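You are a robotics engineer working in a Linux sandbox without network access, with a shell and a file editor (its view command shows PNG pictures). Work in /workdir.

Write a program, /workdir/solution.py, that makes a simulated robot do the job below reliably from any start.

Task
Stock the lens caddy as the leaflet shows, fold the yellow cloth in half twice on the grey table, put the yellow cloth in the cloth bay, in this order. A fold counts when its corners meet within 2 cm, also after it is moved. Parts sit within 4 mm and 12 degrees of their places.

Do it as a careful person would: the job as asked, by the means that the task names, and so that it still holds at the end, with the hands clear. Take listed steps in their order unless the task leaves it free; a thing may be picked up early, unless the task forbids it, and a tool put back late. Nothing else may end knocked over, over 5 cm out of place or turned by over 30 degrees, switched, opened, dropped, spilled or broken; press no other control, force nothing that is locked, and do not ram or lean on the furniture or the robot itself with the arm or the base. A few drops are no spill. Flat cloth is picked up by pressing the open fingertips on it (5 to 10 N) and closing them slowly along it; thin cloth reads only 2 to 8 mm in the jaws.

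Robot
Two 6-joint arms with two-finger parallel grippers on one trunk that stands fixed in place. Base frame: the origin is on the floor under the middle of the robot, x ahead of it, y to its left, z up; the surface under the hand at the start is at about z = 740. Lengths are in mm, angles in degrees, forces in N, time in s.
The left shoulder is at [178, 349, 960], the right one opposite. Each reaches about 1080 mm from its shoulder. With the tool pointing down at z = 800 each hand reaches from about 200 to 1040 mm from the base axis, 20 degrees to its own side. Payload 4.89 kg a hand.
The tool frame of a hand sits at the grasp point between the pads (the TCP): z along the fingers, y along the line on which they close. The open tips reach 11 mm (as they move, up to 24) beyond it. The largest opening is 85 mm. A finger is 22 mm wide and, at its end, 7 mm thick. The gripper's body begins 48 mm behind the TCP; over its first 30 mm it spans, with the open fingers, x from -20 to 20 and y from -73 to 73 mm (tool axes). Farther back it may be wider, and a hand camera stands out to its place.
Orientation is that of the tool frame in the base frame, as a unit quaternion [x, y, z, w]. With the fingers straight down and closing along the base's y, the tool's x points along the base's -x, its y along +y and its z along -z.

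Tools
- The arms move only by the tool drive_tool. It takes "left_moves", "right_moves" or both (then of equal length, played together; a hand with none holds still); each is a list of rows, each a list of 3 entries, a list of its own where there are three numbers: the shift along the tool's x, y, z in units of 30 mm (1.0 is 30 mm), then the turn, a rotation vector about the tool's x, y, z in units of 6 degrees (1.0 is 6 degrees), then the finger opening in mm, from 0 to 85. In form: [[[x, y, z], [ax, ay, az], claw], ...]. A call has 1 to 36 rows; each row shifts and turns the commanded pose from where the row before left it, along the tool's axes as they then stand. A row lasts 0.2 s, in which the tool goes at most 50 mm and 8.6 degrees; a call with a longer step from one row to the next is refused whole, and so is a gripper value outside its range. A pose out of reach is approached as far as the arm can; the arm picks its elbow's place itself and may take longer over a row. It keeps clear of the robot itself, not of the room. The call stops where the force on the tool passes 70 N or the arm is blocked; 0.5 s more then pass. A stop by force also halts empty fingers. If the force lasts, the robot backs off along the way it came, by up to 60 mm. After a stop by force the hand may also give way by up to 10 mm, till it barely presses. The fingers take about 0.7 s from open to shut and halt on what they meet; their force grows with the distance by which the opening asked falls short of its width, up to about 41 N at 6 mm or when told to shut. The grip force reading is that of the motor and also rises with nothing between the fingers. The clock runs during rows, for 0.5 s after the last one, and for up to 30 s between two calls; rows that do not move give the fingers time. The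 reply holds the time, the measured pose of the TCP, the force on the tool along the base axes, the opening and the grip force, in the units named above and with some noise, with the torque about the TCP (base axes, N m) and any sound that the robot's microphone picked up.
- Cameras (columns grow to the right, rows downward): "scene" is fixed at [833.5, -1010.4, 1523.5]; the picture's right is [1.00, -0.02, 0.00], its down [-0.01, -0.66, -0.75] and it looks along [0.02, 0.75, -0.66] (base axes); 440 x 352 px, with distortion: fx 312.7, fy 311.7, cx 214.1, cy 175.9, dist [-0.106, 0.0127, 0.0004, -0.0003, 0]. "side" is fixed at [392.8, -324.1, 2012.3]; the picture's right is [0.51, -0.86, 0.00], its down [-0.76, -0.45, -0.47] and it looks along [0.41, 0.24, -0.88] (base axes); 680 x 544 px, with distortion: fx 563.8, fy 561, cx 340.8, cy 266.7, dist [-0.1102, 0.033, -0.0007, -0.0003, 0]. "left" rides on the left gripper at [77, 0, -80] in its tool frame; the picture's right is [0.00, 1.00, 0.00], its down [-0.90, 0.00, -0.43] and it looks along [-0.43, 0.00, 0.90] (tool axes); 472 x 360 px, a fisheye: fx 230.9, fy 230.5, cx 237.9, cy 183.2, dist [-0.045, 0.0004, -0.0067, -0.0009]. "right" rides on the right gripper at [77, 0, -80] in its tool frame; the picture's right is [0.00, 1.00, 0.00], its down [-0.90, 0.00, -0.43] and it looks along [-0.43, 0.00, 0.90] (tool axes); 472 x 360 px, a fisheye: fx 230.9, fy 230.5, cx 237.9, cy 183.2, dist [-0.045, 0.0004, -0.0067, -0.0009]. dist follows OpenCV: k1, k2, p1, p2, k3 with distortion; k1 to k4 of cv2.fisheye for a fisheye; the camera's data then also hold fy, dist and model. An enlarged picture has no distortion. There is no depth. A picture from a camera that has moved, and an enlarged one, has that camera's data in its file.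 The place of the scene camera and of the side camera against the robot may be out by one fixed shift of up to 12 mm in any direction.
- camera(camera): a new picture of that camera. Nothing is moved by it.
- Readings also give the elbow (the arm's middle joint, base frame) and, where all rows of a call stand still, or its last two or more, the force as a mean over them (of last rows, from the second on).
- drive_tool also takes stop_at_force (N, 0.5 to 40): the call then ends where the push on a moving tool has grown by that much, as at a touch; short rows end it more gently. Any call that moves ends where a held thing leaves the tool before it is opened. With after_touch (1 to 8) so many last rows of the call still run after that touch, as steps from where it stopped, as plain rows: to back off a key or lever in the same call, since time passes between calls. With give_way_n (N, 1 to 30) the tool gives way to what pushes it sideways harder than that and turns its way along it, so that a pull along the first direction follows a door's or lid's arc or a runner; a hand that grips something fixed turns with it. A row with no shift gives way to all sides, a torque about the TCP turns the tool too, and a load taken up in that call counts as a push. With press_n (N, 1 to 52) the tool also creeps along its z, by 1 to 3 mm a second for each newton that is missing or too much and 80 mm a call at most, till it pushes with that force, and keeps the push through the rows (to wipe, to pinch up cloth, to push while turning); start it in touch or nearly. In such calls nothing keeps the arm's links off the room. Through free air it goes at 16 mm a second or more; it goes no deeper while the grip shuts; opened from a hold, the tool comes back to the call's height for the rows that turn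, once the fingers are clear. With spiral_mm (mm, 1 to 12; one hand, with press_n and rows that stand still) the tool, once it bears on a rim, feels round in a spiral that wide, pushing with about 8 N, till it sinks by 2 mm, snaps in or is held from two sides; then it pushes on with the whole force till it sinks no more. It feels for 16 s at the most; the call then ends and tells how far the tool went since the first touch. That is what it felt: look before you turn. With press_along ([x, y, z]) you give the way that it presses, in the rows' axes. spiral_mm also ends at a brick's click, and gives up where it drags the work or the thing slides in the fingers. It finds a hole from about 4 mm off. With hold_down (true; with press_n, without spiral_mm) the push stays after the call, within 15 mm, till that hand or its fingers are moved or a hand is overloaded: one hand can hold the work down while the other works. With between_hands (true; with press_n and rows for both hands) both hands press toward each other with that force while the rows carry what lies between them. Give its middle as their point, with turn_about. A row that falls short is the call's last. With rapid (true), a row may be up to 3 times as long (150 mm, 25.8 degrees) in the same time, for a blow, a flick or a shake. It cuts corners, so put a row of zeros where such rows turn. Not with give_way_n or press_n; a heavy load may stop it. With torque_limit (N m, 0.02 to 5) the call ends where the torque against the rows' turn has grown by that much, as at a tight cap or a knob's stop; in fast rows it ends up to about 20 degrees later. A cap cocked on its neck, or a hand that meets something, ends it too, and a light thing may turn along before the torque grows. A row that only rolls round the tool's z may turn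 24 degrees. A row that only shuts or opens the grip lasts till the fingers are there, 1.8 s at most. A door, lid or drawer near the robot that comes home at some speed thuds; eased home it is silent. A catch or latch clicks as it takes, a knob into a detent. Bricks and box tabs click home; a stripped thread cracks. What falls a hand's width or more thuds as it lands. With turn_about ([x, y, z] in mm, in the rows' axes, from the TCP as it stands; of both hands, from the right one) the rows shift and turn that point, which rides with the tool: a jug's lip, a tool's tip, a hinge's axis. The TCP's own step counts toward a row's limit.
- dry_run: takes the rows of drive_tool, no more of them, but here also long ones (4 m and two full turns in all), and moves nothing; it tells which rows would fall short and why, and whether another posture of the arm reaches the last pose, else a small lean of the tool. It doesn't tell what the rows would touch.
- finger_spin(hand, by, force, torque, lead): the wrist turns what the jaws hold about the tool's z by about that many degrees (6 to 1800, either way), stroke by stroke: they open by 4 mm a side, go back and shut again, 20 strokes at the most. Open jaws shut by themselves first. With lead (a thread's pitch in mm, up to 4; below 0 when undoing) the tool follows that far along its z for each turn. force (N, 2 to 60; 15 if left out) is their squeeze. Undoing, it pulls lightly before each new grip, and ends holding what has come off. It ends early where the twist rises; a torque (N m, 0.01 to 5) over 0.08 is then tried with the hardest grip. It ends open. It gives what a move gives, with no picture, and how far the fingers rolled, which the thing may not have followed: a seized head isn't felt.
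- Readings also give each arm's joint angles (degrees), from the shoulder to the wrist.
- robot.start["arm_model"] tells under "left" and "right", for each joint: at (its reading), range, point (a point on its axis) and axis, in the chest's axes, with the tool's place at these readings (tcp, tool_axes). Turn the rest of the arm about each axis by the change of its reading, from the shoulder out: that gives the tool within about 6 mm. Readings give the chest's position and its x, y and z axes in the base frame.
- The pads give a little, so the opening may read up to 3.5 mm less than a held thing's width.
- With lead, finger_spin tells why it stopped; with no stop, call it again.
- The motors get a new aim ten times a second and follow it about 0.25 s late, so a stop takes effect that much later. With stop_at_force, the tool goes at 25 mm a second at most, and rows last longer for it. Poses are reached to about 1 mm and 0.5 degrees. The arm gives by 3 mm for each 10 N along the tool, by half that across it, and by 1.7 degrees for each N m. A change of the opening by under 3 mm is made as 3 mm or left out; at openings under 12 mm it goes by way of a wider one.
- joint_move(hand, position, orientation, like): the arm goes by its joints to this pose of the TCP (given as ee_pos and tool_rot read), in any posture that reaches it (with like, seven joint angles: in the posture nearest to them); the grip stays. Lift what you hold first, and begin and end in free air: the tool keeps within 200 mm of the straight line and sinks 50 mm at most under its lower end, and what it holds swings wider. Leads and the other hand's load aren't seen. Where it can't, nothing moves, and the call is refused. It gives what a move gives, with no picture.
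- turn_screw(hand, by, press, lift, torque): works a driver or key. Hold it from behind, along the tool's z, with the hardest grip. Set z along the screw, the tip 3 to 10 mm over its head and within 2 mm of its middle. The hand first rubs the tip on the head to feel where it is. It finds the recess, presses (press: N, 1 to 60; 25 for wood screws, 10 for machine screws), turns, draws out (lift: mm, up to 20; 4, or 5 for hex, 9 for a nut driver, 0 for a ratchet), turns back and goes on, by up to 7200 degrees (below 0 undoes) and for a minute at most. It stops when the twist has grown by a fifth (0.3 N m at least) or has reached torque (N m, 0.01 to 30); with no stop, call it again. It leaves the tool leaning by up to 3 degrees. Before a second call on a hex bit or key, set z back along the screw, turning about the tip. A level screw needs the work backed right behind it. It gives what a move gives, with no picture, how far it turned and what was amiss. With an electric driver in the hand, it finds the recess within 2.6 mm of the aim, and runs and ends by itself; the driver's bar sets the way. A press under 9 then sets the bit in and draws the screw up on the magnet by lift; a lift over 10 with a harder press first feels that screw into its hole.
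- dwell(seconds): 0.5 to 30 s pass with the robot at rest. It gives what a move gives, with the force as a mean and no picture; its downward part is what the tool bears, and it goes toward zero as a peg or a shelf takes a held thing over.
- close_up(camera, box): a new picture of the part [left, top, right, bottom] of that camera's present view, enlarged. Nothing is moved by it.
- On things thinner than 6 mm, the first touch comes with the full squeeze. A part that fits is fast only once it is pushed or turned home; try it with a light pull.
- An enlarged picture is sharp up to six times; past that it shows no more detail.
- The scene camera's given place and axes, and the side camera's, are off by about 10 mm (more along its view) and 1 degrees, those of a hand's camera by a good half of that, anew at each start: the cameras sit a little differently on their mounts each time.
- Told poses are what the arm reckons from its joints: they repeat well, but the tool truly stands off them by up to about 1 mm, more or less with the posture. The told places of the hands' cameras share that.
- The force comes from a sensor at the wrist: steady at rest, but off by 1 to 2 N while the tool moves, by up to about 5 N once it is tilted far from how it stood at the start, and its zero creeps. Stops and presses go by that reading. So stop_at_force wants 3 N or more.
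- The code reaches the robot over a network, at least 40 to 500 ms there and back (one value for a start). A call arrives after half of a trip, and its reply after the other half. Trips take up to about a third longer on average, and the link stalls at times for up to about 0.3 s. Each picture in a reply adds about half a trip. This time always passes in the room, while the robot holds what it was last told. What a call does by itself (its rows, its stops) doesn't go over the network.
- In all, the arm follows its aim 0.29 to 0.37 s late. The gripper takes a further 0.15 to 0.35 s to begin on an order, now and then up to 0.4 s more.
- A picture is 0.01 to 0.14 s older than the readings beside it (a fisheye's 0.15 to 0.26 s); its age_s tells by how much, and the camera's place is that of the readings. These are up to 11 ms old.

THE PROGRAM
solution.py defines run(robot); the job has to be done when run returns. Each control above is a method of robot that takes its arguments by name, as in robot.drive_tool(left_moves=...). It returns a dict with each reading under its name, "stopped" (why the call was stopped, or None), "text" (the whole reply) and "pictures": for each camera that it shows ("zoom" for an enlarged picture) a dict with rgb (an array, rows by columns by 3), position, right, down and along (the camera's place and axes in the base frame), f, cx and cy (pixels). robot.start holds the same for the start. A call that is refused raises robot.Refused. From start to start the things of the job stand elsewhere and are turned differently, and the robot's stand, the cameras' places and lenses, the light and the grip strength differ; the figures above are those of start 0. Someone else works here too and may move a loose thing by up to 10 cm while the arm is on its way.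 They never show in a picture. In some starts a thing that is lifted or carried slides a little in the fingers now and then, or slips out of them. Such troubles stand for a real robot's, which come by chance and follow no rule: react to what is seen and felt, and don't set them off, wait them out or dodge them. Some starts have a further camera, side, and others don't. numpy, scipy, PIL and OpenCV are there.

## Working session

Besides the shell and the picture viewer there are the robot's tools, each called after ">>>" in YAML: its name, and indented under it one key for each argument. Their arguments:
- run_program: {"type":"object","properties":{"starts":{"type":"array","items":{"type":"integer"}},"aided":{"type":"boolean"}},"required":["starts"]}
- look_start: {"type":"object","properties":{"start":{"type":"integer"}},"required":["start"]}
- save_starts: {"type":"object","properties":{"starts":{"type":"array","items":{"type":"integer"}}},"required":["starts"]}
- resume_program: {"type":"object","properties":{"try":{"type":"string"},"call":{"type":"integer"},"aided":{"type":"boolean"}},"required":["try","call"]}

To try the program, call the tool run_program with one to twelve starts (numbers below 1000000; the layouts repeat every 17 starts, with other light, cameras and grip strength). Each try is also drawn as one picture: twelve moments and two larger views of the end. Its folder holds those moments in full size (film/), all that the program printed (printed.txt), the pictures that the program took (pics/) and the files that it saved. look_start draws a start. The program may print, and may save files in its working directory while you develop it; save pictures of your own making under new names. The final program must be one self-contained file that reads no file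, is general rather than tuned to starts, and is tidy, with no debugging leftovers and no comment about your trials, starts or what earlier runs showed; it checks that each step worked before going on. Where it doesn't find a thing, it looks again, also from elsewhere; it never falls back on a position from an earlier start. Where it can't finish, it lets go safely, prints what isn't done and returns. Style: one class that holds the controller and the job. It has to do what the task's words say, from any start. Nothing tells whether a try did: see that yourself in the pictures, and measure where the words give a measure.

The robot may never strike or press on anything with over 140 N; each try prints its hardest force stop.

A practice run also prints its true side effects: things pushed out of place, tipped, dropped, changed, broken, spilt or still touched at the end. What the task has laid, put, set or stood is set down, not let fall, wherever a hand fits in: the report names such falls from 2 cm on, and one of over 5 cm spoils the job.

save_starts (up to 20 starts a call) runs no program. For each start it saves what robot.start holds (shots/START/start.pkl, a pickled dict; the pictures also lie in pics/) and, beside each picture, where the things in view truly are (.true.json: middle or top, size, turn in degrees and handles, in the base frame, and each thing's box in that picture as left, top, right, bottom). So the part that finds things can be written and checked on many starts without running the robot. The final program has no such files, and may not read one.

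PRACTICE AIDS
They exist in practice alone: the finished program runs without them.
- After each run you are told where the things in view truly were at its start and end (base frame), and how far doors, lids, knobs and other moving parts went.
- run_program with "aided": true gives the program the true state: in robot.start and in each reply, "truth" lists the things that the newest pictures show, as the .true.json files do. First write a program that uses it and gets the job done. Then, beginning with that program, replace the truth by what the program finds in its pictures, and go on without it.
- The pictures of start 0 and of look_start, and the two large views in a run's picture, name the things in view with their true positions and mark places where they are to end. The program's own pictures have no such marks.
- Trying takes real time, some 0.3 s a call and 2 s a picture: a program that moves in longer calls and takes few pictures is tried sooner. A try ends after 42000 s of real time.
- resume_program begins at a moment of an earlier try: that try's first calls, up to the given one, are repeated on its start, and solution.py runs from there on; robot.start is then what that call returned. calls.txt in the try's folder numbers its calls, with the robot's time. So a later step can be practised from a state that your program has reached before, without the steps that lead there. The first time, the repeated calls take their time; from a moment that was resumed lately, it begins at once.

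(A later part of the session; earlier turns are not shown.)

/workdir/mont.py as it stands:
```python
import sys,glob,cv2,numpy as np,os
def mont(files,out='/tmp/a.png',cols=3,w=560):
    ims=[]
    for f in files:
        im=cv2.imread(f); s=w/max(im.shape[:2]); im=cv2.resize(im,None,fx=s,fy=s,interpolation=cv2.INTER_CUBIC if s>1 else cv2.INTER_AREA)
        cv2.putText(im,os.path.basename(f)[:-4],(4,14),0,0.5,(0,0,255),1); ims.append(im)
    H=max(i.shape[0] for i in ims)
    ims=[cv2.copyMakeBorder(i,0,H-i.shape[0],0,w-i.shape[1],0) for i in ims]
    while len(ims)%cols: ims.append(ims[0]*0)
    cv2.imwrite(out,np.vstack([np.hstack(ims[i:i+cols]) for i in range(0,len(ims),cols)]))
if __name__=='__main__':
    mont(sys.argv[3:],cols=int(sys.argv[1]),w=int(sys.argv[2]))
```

```bash
cd /workdir; cat > sh2.sh <<'EOF'
#!/bin/bash
# sh2.sh RUN_startS [exclude] [width]
cut -c7- /workdir/runs/$1/log.txt | sed 's/, /,/g; s/\.0\([],]\)/\1/g; s/  */ /g; s/ sides .*//' | grep -vE "${2:-^$}|_scene$|_side$|_left$|_right$| free$|unshifted| hold | corners \(|lay plan|widths|stretched|calibration" | cut -c1-${3:-170}
EOF
chmod +x sh2.sh; ./sh2.sh 045_start8 'PAIRS (under|risen|shut|hang|look|placed|opened|drawn|wall)'
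```

```text
 0.0 c0 cwd /workdir/runs/045_start8 False ['stopped','text','time_s','left_ee_pos','left_tool_rot','left_force','left_moment','left_gripper_width']
 78.0 c36 n001 edge [452.7,-150,740] [462,-640] 1.00 0.84
 78.0 c36 EDGE ERR -4.33
 84.5 c43 CL STATE [[613,-10,742],[615,-103,741],[648,-240,741],[520,-163,741]] 791.00 0.25
 84.5 c43 PAIRS spread ab 93 cd 149 | ad 179 bc 140 | ac 232 bd 112
 84.5 c43 near side [[609.4,-17.5],[550.2,-215.8]] [8.3,60.9] 207.03 0.25
 103.2 c50 stop stopped in row 4 (right hand): the force on the tool changed by as much as was asked; the commanded pose now l
 106.1 c51 pinched left [621.5,-53.1,767.4,-165.2,-0.2,-0.4] [4.4,-15.5,3] 2.00 right [618,-212.7,765.5,-147.2,-0.4,0.3] [-6.1,10.6,1.1] 2.00
 107.3 c52 CL taken [[624,-46,743],[614,-118,741],[636,-249,741],[510,-170,741]] 784.00 0.25
 115.2 c54 stop stopped in row 18 (right hand): the force on the tool changed by as much as was asked; the commanded pose now 
 116.6 c55 CL hang [[614,-26,1025],[616,-104,860],[585,-322,965],[564,-200,947]] 1060.00 0.21
 127.0 c57 laid True 2.00 2.00
 128.2 c58 CL touch [[709,-128,741],[537,-177,749],[605,-417,742],[590,-292,741]] 762.00 0.57
 133.9 c60 CL opened [[708,-130,742],[538,-176,749],[608,-414,742],[584,-292,741]] 759.00 0.59
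 152.6 c70 CL STATE [[708,-132,742],[538,-176,749],[609,-414,742],[584,-292,741]] 763.00 0.59
 152.6 c70 PAIRS spread ab 175 cd 124 | ad 202 bc 248 | ac 298 bd 125
 152.6 c70 near side [[538.9,-176.8],[609.4,-411.5]] [1.2,2.6] 245.07 0.62
 169.1 c78 pinched left [558.4,-210.1,765.5,10.4,-0.1,0.1] [3.4,-16.4,1.1] 2.30 right [609.5,-371.5,764.9,22.1,0.3,-0.2] [-5.7,14.2,0.5] 2.00
 170.2 c79 CL taken [[697,-130,742],[541,-202,744],[596,-386,744],[584,-294,741]] 764.00 0.52
 175.8 c81 stop stopped in row 6 (left hand): the force on the tool changed by as much as was asked; the commanded pose now li
 177.2 c82 CL hang [[634,-158,836],[596,-171,1033],[598,-370,1032],[639,-383,831]] 1053.00 0.18
 187.0 c84 laid True 2.30 2.00
 188.2 c85 CL touch [[736,87,761],[498,63,742],[497,-139,741],[747,-153,743]] 761.00 0.91
 193.9 c87 CL opened [[735,82,765],[497,87,745],[501,-160,741],[747,-152,743]] 765.00 0.96
 207.2 c97 CL STATE [[735,82,765],[497,87,745],[501,-160,741],[747,-152,743]] 765.00 0.96
 207.2 c97 PAIRS spread ab 238 cd 246 | ad 235 bc 247 | ac 337 bd 345
 207.2 c97 near side [[498.8,86.1],[503.2,-159.2]] [2,2.3] 245.27 1.01
 209.2 c98 SAVED
 209.2 c98 slide right 0.37 [623.6,-35,754.1,1,0,0] [557.4,-40.7,754.1,0,0,0]
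 218.3 c104 CL pressed [[735,82,765],[497,87,745],[501,-160,741],[748,-152,743]] 765.00 0.96
 221.3 c105 CL slid [[677,72,763],[436,83,743],[434,-161,740],[683,-157,743]] 763.00 0.94
 221.3 c105 slid [0.4,0.9,-0.9,-0.2,-0.1,-0] [1,1,4.4]
 222.6 c106 stop stopped in row 4 (right hand): the held thing left the tool; the commanded pose is now the measured one
 230.9 c115 CL STATE [[677,72,763],[436,83,743],[434,-161,740],[683,-157,743]] 763.00 0.94
 230.9 c115 PAIRS offered ab 242 cd 249 | ad 229 bc 244 | ac 337 bd 344
 232.8 c116 SAVED
 232.8 c116 fold 0.00 [[-16.4,82.5],[-16.8,-160.5]] [452.7,-39,0,-90,-0,40] [452.7,-39,0,90,-0,-40]
 248.4 c126 CL under [[677,72,763],[436,83,743],[434,-161,740],[683,-157,743]] 763.00 0.94
 251.3 c130 CL risen [[677,72,763],[441,79,763],[439,-160,759],[683,-157,743]] 763.00 0.93
 255.1 c134 CL shut [[674,78,762],[436,80,760],[437,-158,761],[682,-158,743]] 762.00 0.96
 255.1 c134 clamped left 1.60 22.20 [4.3,-0.4,4.8] right 1.60 22.90 [-0.5,-0.1,2.9]
 260.3 c138 CL hang [[452,69,783],[427,79,1030],[427,-160,1030],[434,-161,776]] 1030.00 0.11
 266.5 c142 CL look [[489,83,741],[649,81,876],[649,-159,875],[488,-158,741]] 876.00 0.65
 266.5 c144 CL look [[489,83,741],[649,81,876],[649,-159,875],[488,-158,741]] 876.00 0.65
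 266.5 c144 free corners [492.5,82.3] [489.5,-156.9] err [-3.5,0.7,1] [-1.5,-1.1,1]
 271.8 c148 CL look [[489,83,741],[515,81,806],[512,-157,807],[488,-158,741]] 807.00 0.49
 271.8 c150 CL look [[489,83,741],[515,81,806],[512,-157,807],[488,-158,741]] 807.00 0.49
 271.8 c150 free corners [490.7,83.2] [488.6,-157.6] err [-1.7,-0.2,1] [-0.6,-0.4,1]
 275.8 c154 CL placed [[489,83,741],[491,82,765],[491,-157,767],[488,-158,741]] 767.00 0.49
 278.0 c158 CL opened [[489,84,741],[495,81,769],[493,-157,767],[488,-158,741]] 769.00 0.49
 280.9 c162 CL drawn [[489,84,741],[485,82,746],[484,-160,742],[488,-158,741]] 752.00 0.50
 297.3 c171 CL STATE [[489,84,741],[485,82,746],[484,-160,742],[488,-158,741]] 752.00 0.50
 297.3 c171 PAIRS FOLD1 ab 6 cd 4 | ad 242 bc 242 | ac 244 bd 240
 297.3 c171 misfit [127.7,258.7] 1.82 0.52
 299.0 c172 SAVED
 299.0 c172 slide right 0.31 [550.1,-39.9,754.1,-0.3,0,0] [602.7,-40,754.1,-0.3,0,0] [602.7,-40,754.1,87.6,0,0] [558.9,-44.5,754.1,87.6,0,0]
 308.4 c178 CL pressed [[489,84,741],[485,82,745],[485,-160,742],[488,-158,741]] 752.00 0.50
 314.4 c179 CL slid [[439,-100,727],[435,-104,739],[680,-113,742],[679,-110,741]] 750.00 0.50
 314.4 c179 slid [1,0.1,-0.6,0.2,-0,0] [1.3,1.3,4.5]
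 326.0 c189 CL STATE [[439,-100,727],[435,-104,739],[679,-114,742],[677,-110,741]] 750.00 0.49
 326.0 c189 PAIRS offered ab 13 cd 4 | ad 238 bc 244 | ac 240 bd 242
 327.7 c190 SAVED
 327.7 c190 fold 8.67 [[-14.9,20.7],[-16.5,-102.8]] [452.7,-41,0,-96.5,7.6,40.4] [452.7,-41,0,96.5,7.6,-40.4]
 356.5 c202 CL STATE [[439,-100,727],[435,-104,739],[679,-114,742],[677,-110,741]] 750.00 0.49
 356.5 c202 PAIRS FOLD2 ab 13 cd 4 | ad 238 bc 244 | ac 240 bd 242
 356.5 c202 misfit [128.2,258.6] 2.88 0.51
 358.1 c203 SAVED
 358.1 c203 slide right 1.06 [561.8,-44.5,754.1,87.6,0,0] [559.5,-43.1,754.1,88.2,0,0]
 368.0 c209 CL pressed [[439,-100,727],[435,-104,739],[679,-114,742],[678,-110,741]] 750.00 0.49
 369.4 c210 CL slid [[439,-99,725],[434,-103,739],[677,-112,742],[675,-109,741]] 750.00 0.49
 369.4 c210 slid [0.6,0,-0.7,-0.4,-0.3,-0.2] [0.8,-0.6,4.5]
 370.8 c211 stop stopped in row 4 (right hand): the held thing left the tool; the commanded pose is now the measured one
 380.9 c219 CL STATE [[442,-97,719],[433,-102,733],[677,-112,742],[675,-109,741]] 750.00 0.50
 380.9 c219 PAIRS offered ab 17 cd 3 | ad 234 bc 244 | ac 236 bd 242
 382.5 c220 SAVED
 382.5 c220 stow 10.33 [[-15.3,21.4],[-17.2,-99.4]] [437.4,21.4,0,95,8.6,-30.4] (array([808.43232378,218.21288152,754. ]),np.float64(-112.49583178874008),0)
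 396.1 c228 CL under [[447,-96,721],[437,-101,733],[677,-112,742],[675,-109,741]] 752.00 0.48
 398.6 c231 CL risen [[448,-80,729],[449,-103,767],[677,-112,742],[675,-109,741]] 767.00 0.47
 402.6 c234 CL shut [[452,-73,725],[438,-100,770],[675,-112,742],[673,-109,741]] 770.00 0.48
 402.6 c234 clamped left 2.30 3.30 [2.9,0.4,1.7]
 406.9 c237 CL hang [[484,-49,921],[501,-100,960],[569,-118,741],[567,-114,741]] 960.00 0.21
 412.1 c240 CL wall [[767,81,871],[705,96,908],[653,55,742],[657,54,741]] 908.00 0.25
 418.5 c243 CL placed [[818,199,750],[767,245,771],[658,52,742],[665,52,741]] 773.00 0.45
 420.6 c246 CL opened [[815,193,751],[768,246,765],[658,53,742],[665,52,741]] 774.00 0.45
 423.0 c249 CL drawn [[816,194,751],[773,253,747],[658,53,742],[665,52,741]] 773.00 0.46
 432.0 c257 CL STATE [[816,194,751],[773,253,747],[658,53,742],[665,52,741]] 773.00 0.46
 432.0 c257 PAIRS STOWED ab 73 cd 7 | ad 207 bc 230 | ac 211 bd 228
 432.0 c257 in bay [113.7,3.5] [-2.1,9.6,22.9,27]
```

```bash
cd /workdir; for s in 25 42 59; do echo == $s; ./sh2.sh 045_start$s 'PAIRS (under|risen|shut|hang|look|placed|opened|drawn|wall|spread)|CL (taken|touch|STATE|pressed)|pinched|laid|stop stopped in row [0-9]+ \(.* hand\): the force|SAVED' | tail -n +2 | cut -c1-150| tail -32; done; awk '$2>327 && $2<357' runs/045_start8/log.txt | cut -c1-200; sed -n '190,203p' runs/045_start8/calls.txt
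```

```text
== 25
 78.3 c36 n001 edge [452.1,-150,740] [462,-640] 1.00 0.84
 78.3 c36 EDGE ERR -4.94
 85.1 c43 near side [[610.5,-17.7],[551.1,-217.1]] [8.1,62.4] 208.10 0.25
 117.0 c55 CL hang [[613,-8,1017],[608,-151,863],[603,-331,1021],[574,-208,955]] 1071.00 0.19
 134.3 c60 CL opened [[683,-103,746],[516,-213,741],[632,-434,741],[581,-295,741]] 757.00 0.60
 153.3 c70 near side [[517.7,-214.6],[632.1,-431.6]] [3.1,2.4] 245.26 0.63
 180.0 c82 CL hang [[644,-158,843],[600,-195,1028],[587,-388,1029],[633,-397,832]] 1052.00 0.20
 196.6 c87 CL opened [[743,96,753],[501,88,741],[496,-161,741],[746,-147,742]] 753.00 0.96
 209.9 c97 near side [[504.3,85.4],[496.8,-157.5]] [4.2,2.4] 243.01 0.99
 211.8 c98 slide right 0.40 [622.9,-31.2,754.1,-1.8,0,0] [560.2,-31.5,754.1,0,0,0]
 223.5 c105 CL slid [[693,87,754],[450,90,741],[434,-153,741],[684,-151,742]] 754.00 0.93
 223.5 c105 slid [-0.1,0.2,-0.5,-0.1,0.2,0] [1.2,-1,4.9]
 233.6 c115 PAIRS offered ab 243 cd 251 | ad 238 bc 243 | ac 353 bd 336
 235.6 c116 fold 0.00 [[-1.1,88.1],[-16.7,-152.5]] [452.1,-32.2,0,-90,-0,40] [452.1,-32.2,0,90,-0,-40]
 251.3 c126 CL under [[693,87,754],[450,90,741],[434,-153,741],[685,-151,742]] 754.00 0.93
 254.3 c130 CL risen [[693,87,754],[450,89,741],[438,-153,758],[685,-151,742]] 758.00 0.93
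 258.2 c134 CL shut [[694,87,752],[448,91,745],[437,-152,760],[684,-153,742]] 760.00 0.93
 258.2 c134 clamped left 1.30 43.60 [-0.6,1.7,1.3] right 1.50 43.60 [-0.2,1.3,6.6]
 263.4 c138 CL hang [[443,82,757],[419,89,1006],[429,-152,1028],[439,-161,772]] 1028.00 0.10
 269.9 c142 CL look [[462,75,741],[652,91,853],[649,-152,873],[491,-169,741]] 873.00 0.72
 269.9 c144 CL look [[462,75,741],[652,91,853],[649,-152,873],[491,-169,741]] 873.00 0.72
 269.9 c144 free corners [465.1,73.8] [492.8,-167.6] err [-3.1,1.2,1] [-1.8,-1.4,1]
 275.3 c145 stop stopped in row 21 (left hand): the held thing left the tool; the commanded pose is now the measured one
 275.3 c148 CL look [[454,74,741],[468,71,746],[516,-163,805],[497,-168,741]] 805.00 0.50
 275.3 c151 CL placed [[454,74,741],[468,71,746],[516,-163,805],[497,-168,741]] 805.00 0.50
 278.1 c155 CL opened [[454,74,741],[469,71,746],[497,-173,742],[497,-168,741]] 753.00 0.51
 281.1 c159 CL drawn [[454,74,741],[469,71,746],[497,-173,742],[497,-168,741]] 753.00 0.51
 296.8 c168 PAIRS FOLD1 ab 16 cd 5 | ad 245 bc 245 | ac 250 bd 240
 296.8 c168 misfit [127.7,258.6] 1.65 0.52
== 42
 86.5 c36 n001 edge [452,-150,740] [462,-640] 1.00 0.81
 86.5 c36 EDGE ERR -5.05
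 95.1 c43 near side [[610.4,-17.4],[549.9,-216.4]] [7.9,61.2] 208.01 0.26
 129.3 c55 CL hang [[603,-6,1037],[605,-128,844],[605,-331,981],[582,-198,943]] 1061.00 0.15
 147.5 c60 CL opened [[702,-64,747],[505,-188,746],[624,-409,742],[586,-266,741]] 762.00 0.63
 168.4 c70 near side [[506.1,-189.2],[624.2,-407.5]] [1.7,1.5] 248.17 0.66
 195.9 c82 CL hang [[628,-128,841],[590,-170,1027],[584,-360,1028],[624,-372,829]] 1052.00 0.20
 213.5 c87 CL opened [[748,96,752],[504,105,745],[493,-153,741],[743,-150,742]] 752.00 0.97
 228.8 c97 near side [[503.6,97.9],[492.4,-148.7]] [2.6,2] 246.80 1.01
 231.1 c98 slide right 0.41 [623.3,-28.4,754.1,-2.6,0,0] [555.3,-37.4,754.1,-0,0,0]
 244.3 c105 CL slid [[677,91,753],[431,84,735],[431,-164,737],[683,-153,742]] 753.00 0.97
 244.3 c105 slid [0.3,-0.7,0.5,0.2,-0.1,0] [0.7,0.8,2.8]
 256.1 c115 PAIRS offered ab 246 cd 252 | ad 244 bc 248 | ac 354 bd 346
 258.5 c116 fold 0.00 [[-18.9,81.1],[-19.3,-162.2]] [452,-40.6,0,-90,-0,40] [452,-40.6,0,90,-0,-40]
 288.2 c128 PAIRS FOLD1 ab 246 cd 252 | ad 244 bc 248 | ac 354 bd 346
 288.2 c128 misfit [254,259.9] 6.55 1.00
== 59
 76.8 c36 n001 edge [452.4,-150,740] [462,-640] 1.00 0.82
 76.8 c36 EDGE ERR -4.57
 83.2 c43 near side [[609.7,-18],[550.6,-216.3]] [8.7,61.4] 206.86 0.26
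 112.1 c55 CL opened [[588,25,743],[619,-84,740],[634,-249,741],[528,-143,741]] 780.00 0.27
 129.9 c65 near side [[592.2,21.8],[584.4,-247.2]] [3.2,48.7] 269.08 0.27
 157.5 c77 CL opened [[590,26,742],[619,-85,741],[625,-247,741],[519,-152,741]] 780.00 0.28
 175.5 c87 near side [[592.6,21.7],[577.9,-252.4]] [3.7,47.5] 274.54 0.27
 205.3 c99 CL hang [[597,1,1008],[622,-97,852],[647,-292,964],[574,-187,970]] 1062.00 0.17
 221.5 c104 CL opened [[698,126,743],[533,8,741],[639,-213,743],[618,-82,741]] 764.00 0.60
 239.5 c114 near side [[536.1,6.5],[636.9,-210.9]] [3.4,3.1] 239.69 0.66
 262.2 c126 CL hang [[673,54,843],[606,12,1020],[608,-162,1029],[661,-155,836]] 1052.00 0.18
 277.6 c131 CL opened [[721,118,770],[510,79,741],[498,-144,742],[745,-116,742]] 770.00 0.91
 1374  327.7 c190  SAVED
 1374  327.7 c190  fold 8.67 [[-14.9,20.7],[-16.5,-102.8]] [452.7,-41.0,0.0,-96.5,7.6,40.4] [452.7,-41.0,0.0,96.5,7.6,-40.4]
 1398  340.6 c194 n046 unshifted left 191 1104
 1431  356.5 c202  CL STATE [[439, -100, 727], [435, -104, 739], [679, -114, 742], [677, -110, 741]] 750.00 0.49 sides [239.0,13.0,244.0,5.0] diag [241.0,242.0]
 1431  356.5 c202  PAIRS FOLD2 ab 13 cd 4 | ad 238 bc 244 | ac 240 bd 242
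 1431  356.5 c202  misfit [128.2,258.6] 2.88 0.51
190 327.7 s dwell
191 332.9 s drive_tool
192 338.9 s drive_tool
193 340.6 s drive_tool
194 340.7 s camera
195 346.3 s drive_tool
196 352.3 s drive_tool
197 352.4 s camera
198 352.6 s close_up
199 354.4 s drive_tool
200 354.4 s close_up
201 356.5 s drive_tool
202 356.5 s close_up
203 358.1 s dwell
```

```bash
cd /workdir/runs/045_start8; ls n*.jpg | tr '\n' ' '; python3 ../../mont.py 4 480 n001* $(ls n*.jpg | grep -E "offered|under|risen|shut" | head -11)
```

```text
n001_edge.jpg n005_offered_scene.jpg n007_unshifted.jpg n008_under_left.jpg n009_under_right.jpg n010_under_scene.jpg n011_risen_left.jpg n012_risen_right.jpg n013_risen_scene.jpg n014_shut_left.jpg n015_shut_right.jpg n016_shut_scene.jpg n017_hang_left.jpg n018_hang_right.jpg n019_hang_scene.jpg n020_look_left.jpg n021_look_right.jpg n022_look_scene.jpg n024_free.jpg n026_free.jpg n027_look_left.jpg n028_look_right.jpg n029_look_scene.jpg n031_free.jpg n033_free.jpg n034_placed_left.jpg n035_placed_right.jpg n036_placed_scene.jpg n037_opened_left.jpg n038_opened_right.jpg n039_opened_scene.jpg n040_drawn_left.jpg n041_drawn_right.jpg n042_drawn_scene.jpg n044_offered_scene.jpg n046_unshifted.jpg n049_under_left.jpg n050_under_scene.jpg n051_risen_left.jpg n052_risen_scene.jpg n053_shut_left.jpg n054_shut_scene.jpg n055_hang_left.jpg n056_hang_scene.jpg n057_wall_left.jpg n058_wall_scene.jpg n059_placed_left.jpg n060_placed_scene.jpg n061_opened_left.jpg n062_opened_scene.jpg n063_drawn_left.jpg n064_drawn_scene.jpg 
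```

View /tmp/a.png

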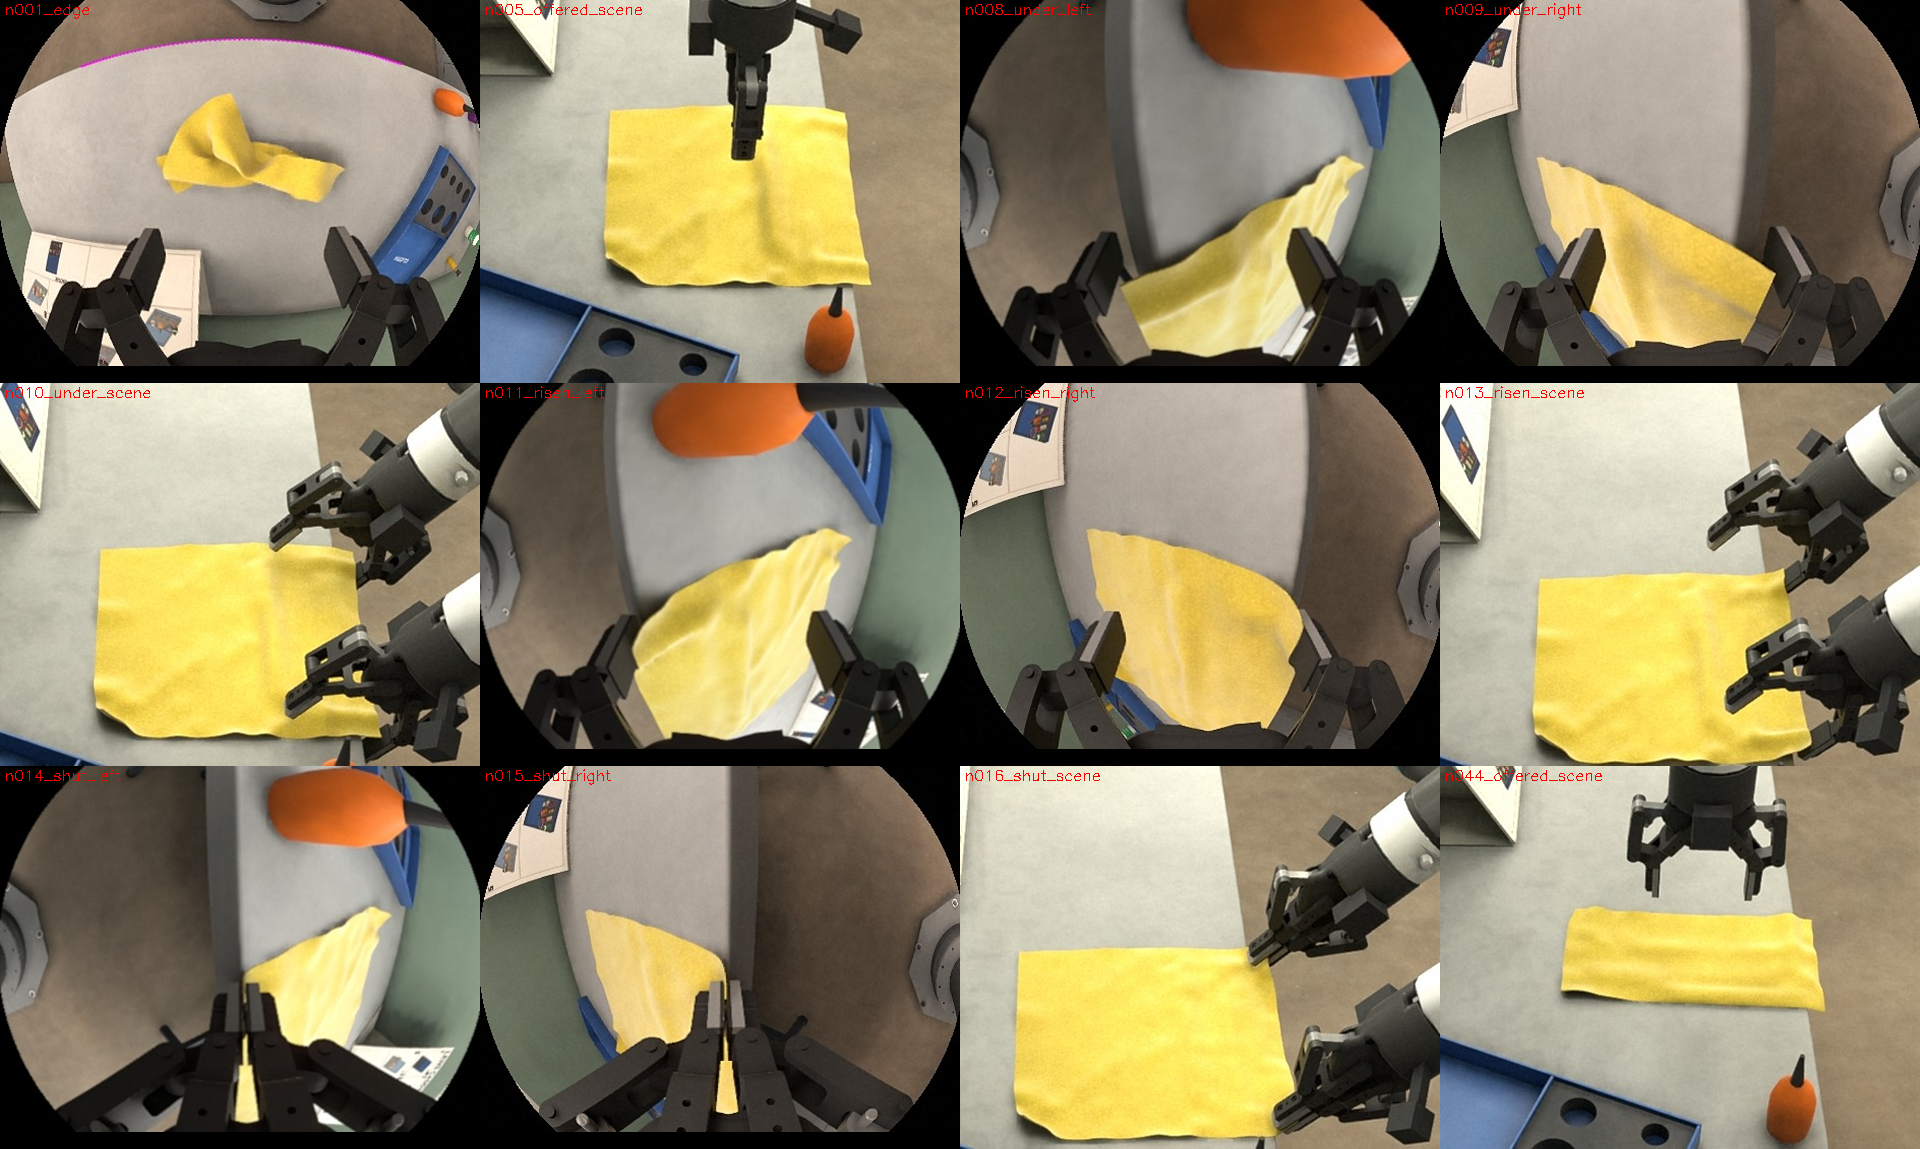

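```bash
cd /workdir/runs/045_start8; grep -h unshifted ../045_start*/log.txt | cut -c1-60 | tr '\n' ';'; python3 ../../mont.py 4 480 n046* ../045_start42/n*unshifted* n019* n022* n024* n029* n031* n034* n036* n037* n040* n042*
```

```text
  199  100.2 c47  unshifted left 0 0;  202  100.2 c48  unshifted right 0 112;  624  164.3 c74  unshifted left 0 792;  625  164.3 c75  unshifted right 0 628;  885  216.3 c101  unshifted right 0 3122;  950  247.5 c120  unshifted left 3 975;  951  247.5 c121  unshifted right 5 1052;  218  111.0 c47  unshifted left 6 186;  222  111.0 c48  unshifted right 1 489;  654  179.9 c74  unshifted left 0 744;  656  179.9 c75  unshifted right 0 617;  918  235.9 c101  unshifted right 0 3114; 1008  271.1 c120 n007 unshifted left 572 1154;  199   97.9 c47  unshifted left 0 0;  201   97.9 c48  unshifted right 0 124;  475  144.2 c69  unshifted left 0 16;  477  144.2 c70  unshifted right 0 57;  657  190.2 c91  unshifted left 0 37;  659  190.2 c92  unshifted right 0 54;  946  249.0 c118  unshifted left 0 730;  948  249.0 c119  unshifted right 0 600;  197   99.9 c47  unshifted left 0 0;  199   99.9 c48  unshifted right 0 111;  615  163.2 c74  unshifted left 0 628;  616  163.2 c75  unshifted right 0 563;  863  213.9 c101  unshifted right 0 3112;  928  244.7 c120  unshifted left 0 1058;  929  244.7 c121 n007 unshifted right 31 1116; 1268  304.0 c175  unshifted right 0 1940; 1398  340.6 c194 n046 unshifted left 191 1104; 1446  363.6 c206  unshifted right 0 1835; 1521  392.7 c224  unshifted left 0 1239;
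```

View /tmp/a.png

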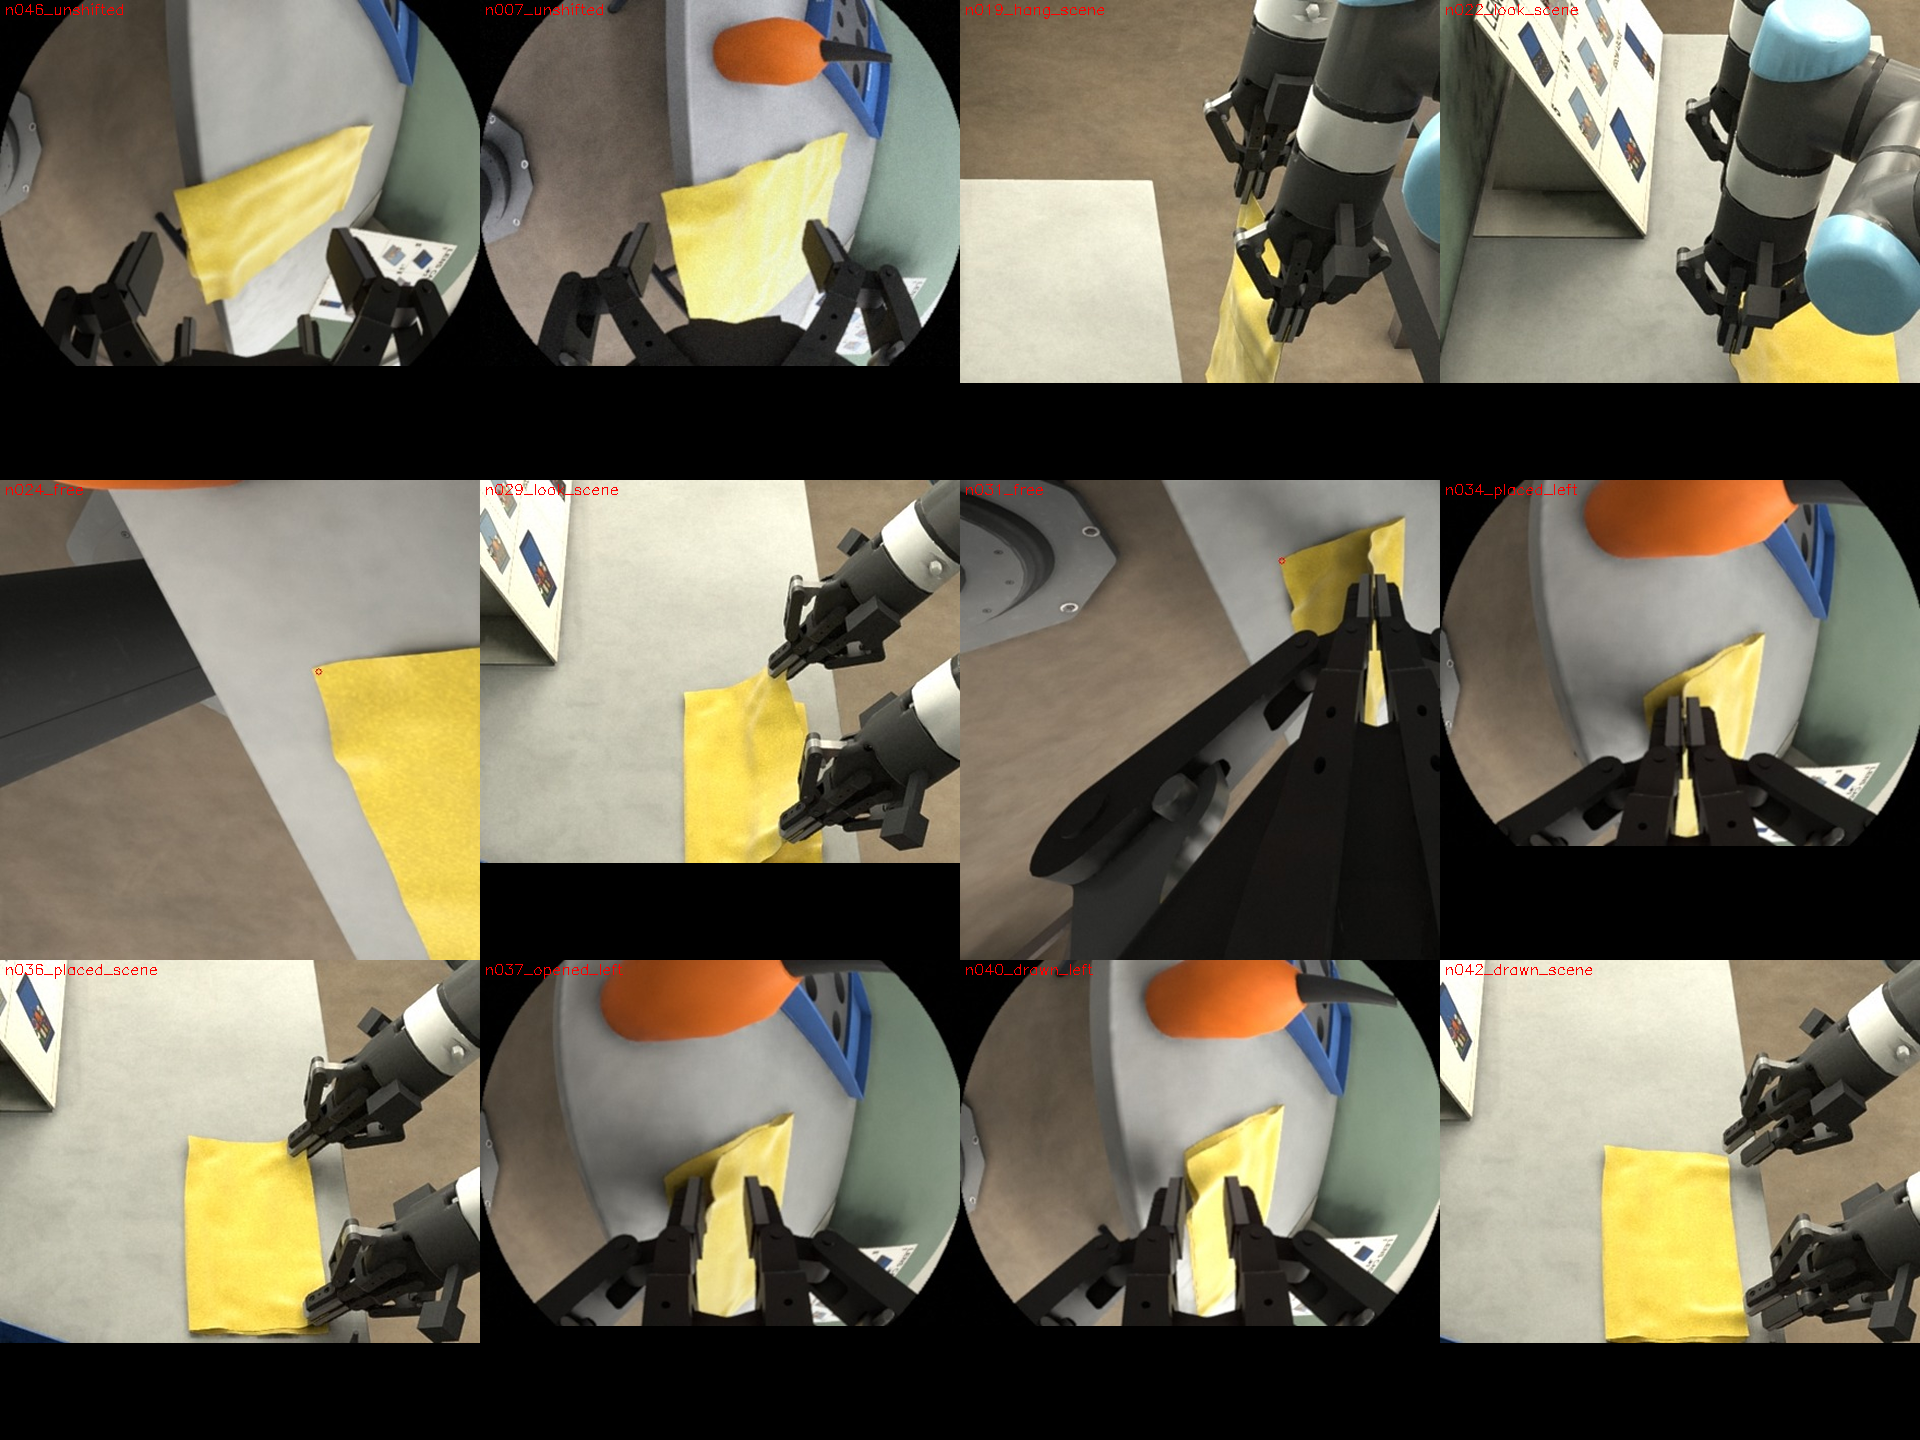

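```bash
cd /workdir; python3 - <<'EOF'
import cv2,numpy as np,glob
for f,pts in ((glob.glob('runs/045_start8/n046*')[0],[(200,230),(290,200),(320,170),(280,100),(370,260),(100,150),(430,150),(300,290)]),(glob.glob('runs/045_start42/n*unshifted*')[0],[(200,230),(290,200),(320,170),(290,260),(250,110),(100,150),(420,200),(350,280)])):
    im=cv2.imread(f)[...,::-1]
    print([tuple(np.median(im[y-3:y+3,x-3:x+3].reshape(-1,3),0).astype(int).tolist()) for x,y in pts])
EOF
cat t43.py | head -30; ls runs/043_start*/k*cloth.pkl | wc -l; grep -n "def tiles" -A28 seq.py
```

```text
[(208, 183, 73), (241, 226, 142), (245, 231, 151), (172, 173, 167), (81, 78, 72), (92, 83, 68), (116, 131, 112), (213, 213, 206)]
[(244, 235, 141), (239, 241, 173), (238, 238, 178), (241, 244, 195), (181, 184, 189), (103, 93, 83), (149, 169, 157), (37, 36, 36)]
# zoomed folded states: list all kept states whose true corners are within 90 mm
from t24 import *
def states(runs):
    out=[]
    for r in runs:
        for f in sorted(glob.glob(f'runs/{r}/k*_cloth.pkl')):
            d=pickle.load(open(f,'rb'))
            if not d.get('t') or not isinstance(d['p'],list): continue
            q=np.array(d['t']['own_corners'],float); m=np.linalg.norm(q[:,None]-q,axis=-1).max()
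            if m<90: out.append((f,m,q))
    return out
def zoom(f,T=470,size=190):
    j,ps,d=ld(f); t=d['t']; q=np.array(t['own_corners'],float); z=q[:,2].min()+3; mid=np.r_[t['centre'][:2],z]
    g=j.plane(mid-size/2,mid+size/2-1e-6,size/T,z); im=j.sample(ps[0]['rgb'].astype(np.float32),j.project(ps[0],g))
    m=im[...,0]-im[...,2]>40; sh=ndimage.gaussian_filter(im[...,:2].mean(-1),1.2); lo,hi=np.percentile(sh[m],[2,99.5]); a=np.clip((sh-lo)/(hi-lo),0,1)*255
    a=np.repeat(a[...,None],3,-1).astype(np.uint8); a[~m]=(60,60,120)
    for k,c in enumerate(q):
        u=tuple(int(v) for v in ((c[:2]-g[0,0,:2])*T/size)[::-1]); cv2.circle(a,u,3,(255,0,0),-1); cv2.putText(a,'abcd'[k]+str(int(c[2]-740)),(u[0]+3,u[1]-3),0,.5,(255,0,0),1,cv2.LINE_AA)
    cv2.putText(a,f[5:22]+' %d'%np.linalg.norm(q[:,None]-q,axis=-1).max(),(3,T-6),0,.5,(0,255,0),1,cv2.LINE_AA)
    return a
if __name__=='__main__':
    S=states(sys.argv[2:]); last=None; ims=[]
    for f,m,q in S:
        if last is None or np.abs(q-last).max()>3: ims.append(zoom(f,int(sys.argv[1])))
        last=q
    print(len(ims)); grid(ims[:20],5 if int(sys.argv[1])<420 else 4)
296
7:def tiles(d,T=220,size=400,sel=None):
8-    log=open(d+'/log.txt').read(); out=[]
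9-    fs=sorted(glob.glob(d+'/k*_cloth.pkl'))
10-    parts=re.split(r'CL (?:STATE|FOLD|CARRY)',log)[1:]
11-    for i,f in enumerate(fs):
12-        if sel and not sel(i,len(fs)): continue
13-        j,p,t=load(f); mid=np.r_[t['centre'][:2],742.]
14-        g=j.plane(mid-size/2,mid+size/2,size/T,742.); im=np.clip(j.sample(p['tone'],j.project(p,g))*175,0,255).astype(np.uint8).copy()
15-        P=lambda q:tuple(int(round(v)) for v in ((np.array(q[:2])-g[0,0,:2])*T/size)[::-1])
16-        for k,q in enumerate(t['own_corners']): cv2.circle(im,P(q),2,(255,0,0),-1); cv2.putText(im,'abcd'[k],P(np.array(q)+[-3,3,0]),0,.4,(200,0,0),1,cv2.LINE_AA)
17-        if i<len(parts):
18-            m=re.search(r'pinched (.*)',parts[i])
19-            if m:
20-                for h,pose,w in re.findall(r'(left|right) (\[\S*\]) \S* (\S+)',m.group(1)):
21-                    pose=np.array(eval(pose)); R=j.attitude(pose)
22-                    for sg in (1,-1): cv2.line(im,P(pose[:3]+R.apply([11,sg*17,23])),P(pose[:3]+R.apply([-11,sg*17,23])),(0,0,255) if h=='left' else (0,130,0),2)
23-                    cv2.putText(im,w[:3],P(pose[:3]+[6,-14,0]),0,.38,(0,0,0),1,cv2.LINE_AA)
24-            m=re.search(r'stretched (\d+)',parts[i])
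25-            if m: cv2.putText(im,'s'+m.group(1),(3,T-5),0,.45,(0,0,160),1,cv2.LINE_AA)
26-        cv2.putText(im,'%s.%d'%(d.split('start')[-1],i),(3,13),0,.45,(0,0,200),1,cv2.LINE_AA); out.append(im)
27-    return out
28-if __name__=='__main__':
29-    run,cols=sys.argv[1],int(sys.argv[2]); ims=[]
30-    for s in sys.argv[3:]:
31-        t=tiles(f'runs/{run}_start{s}')[:cols]; ims+=t+[t[0]*0]*(cols-len(t))
32-    grid(ims,cols)
```

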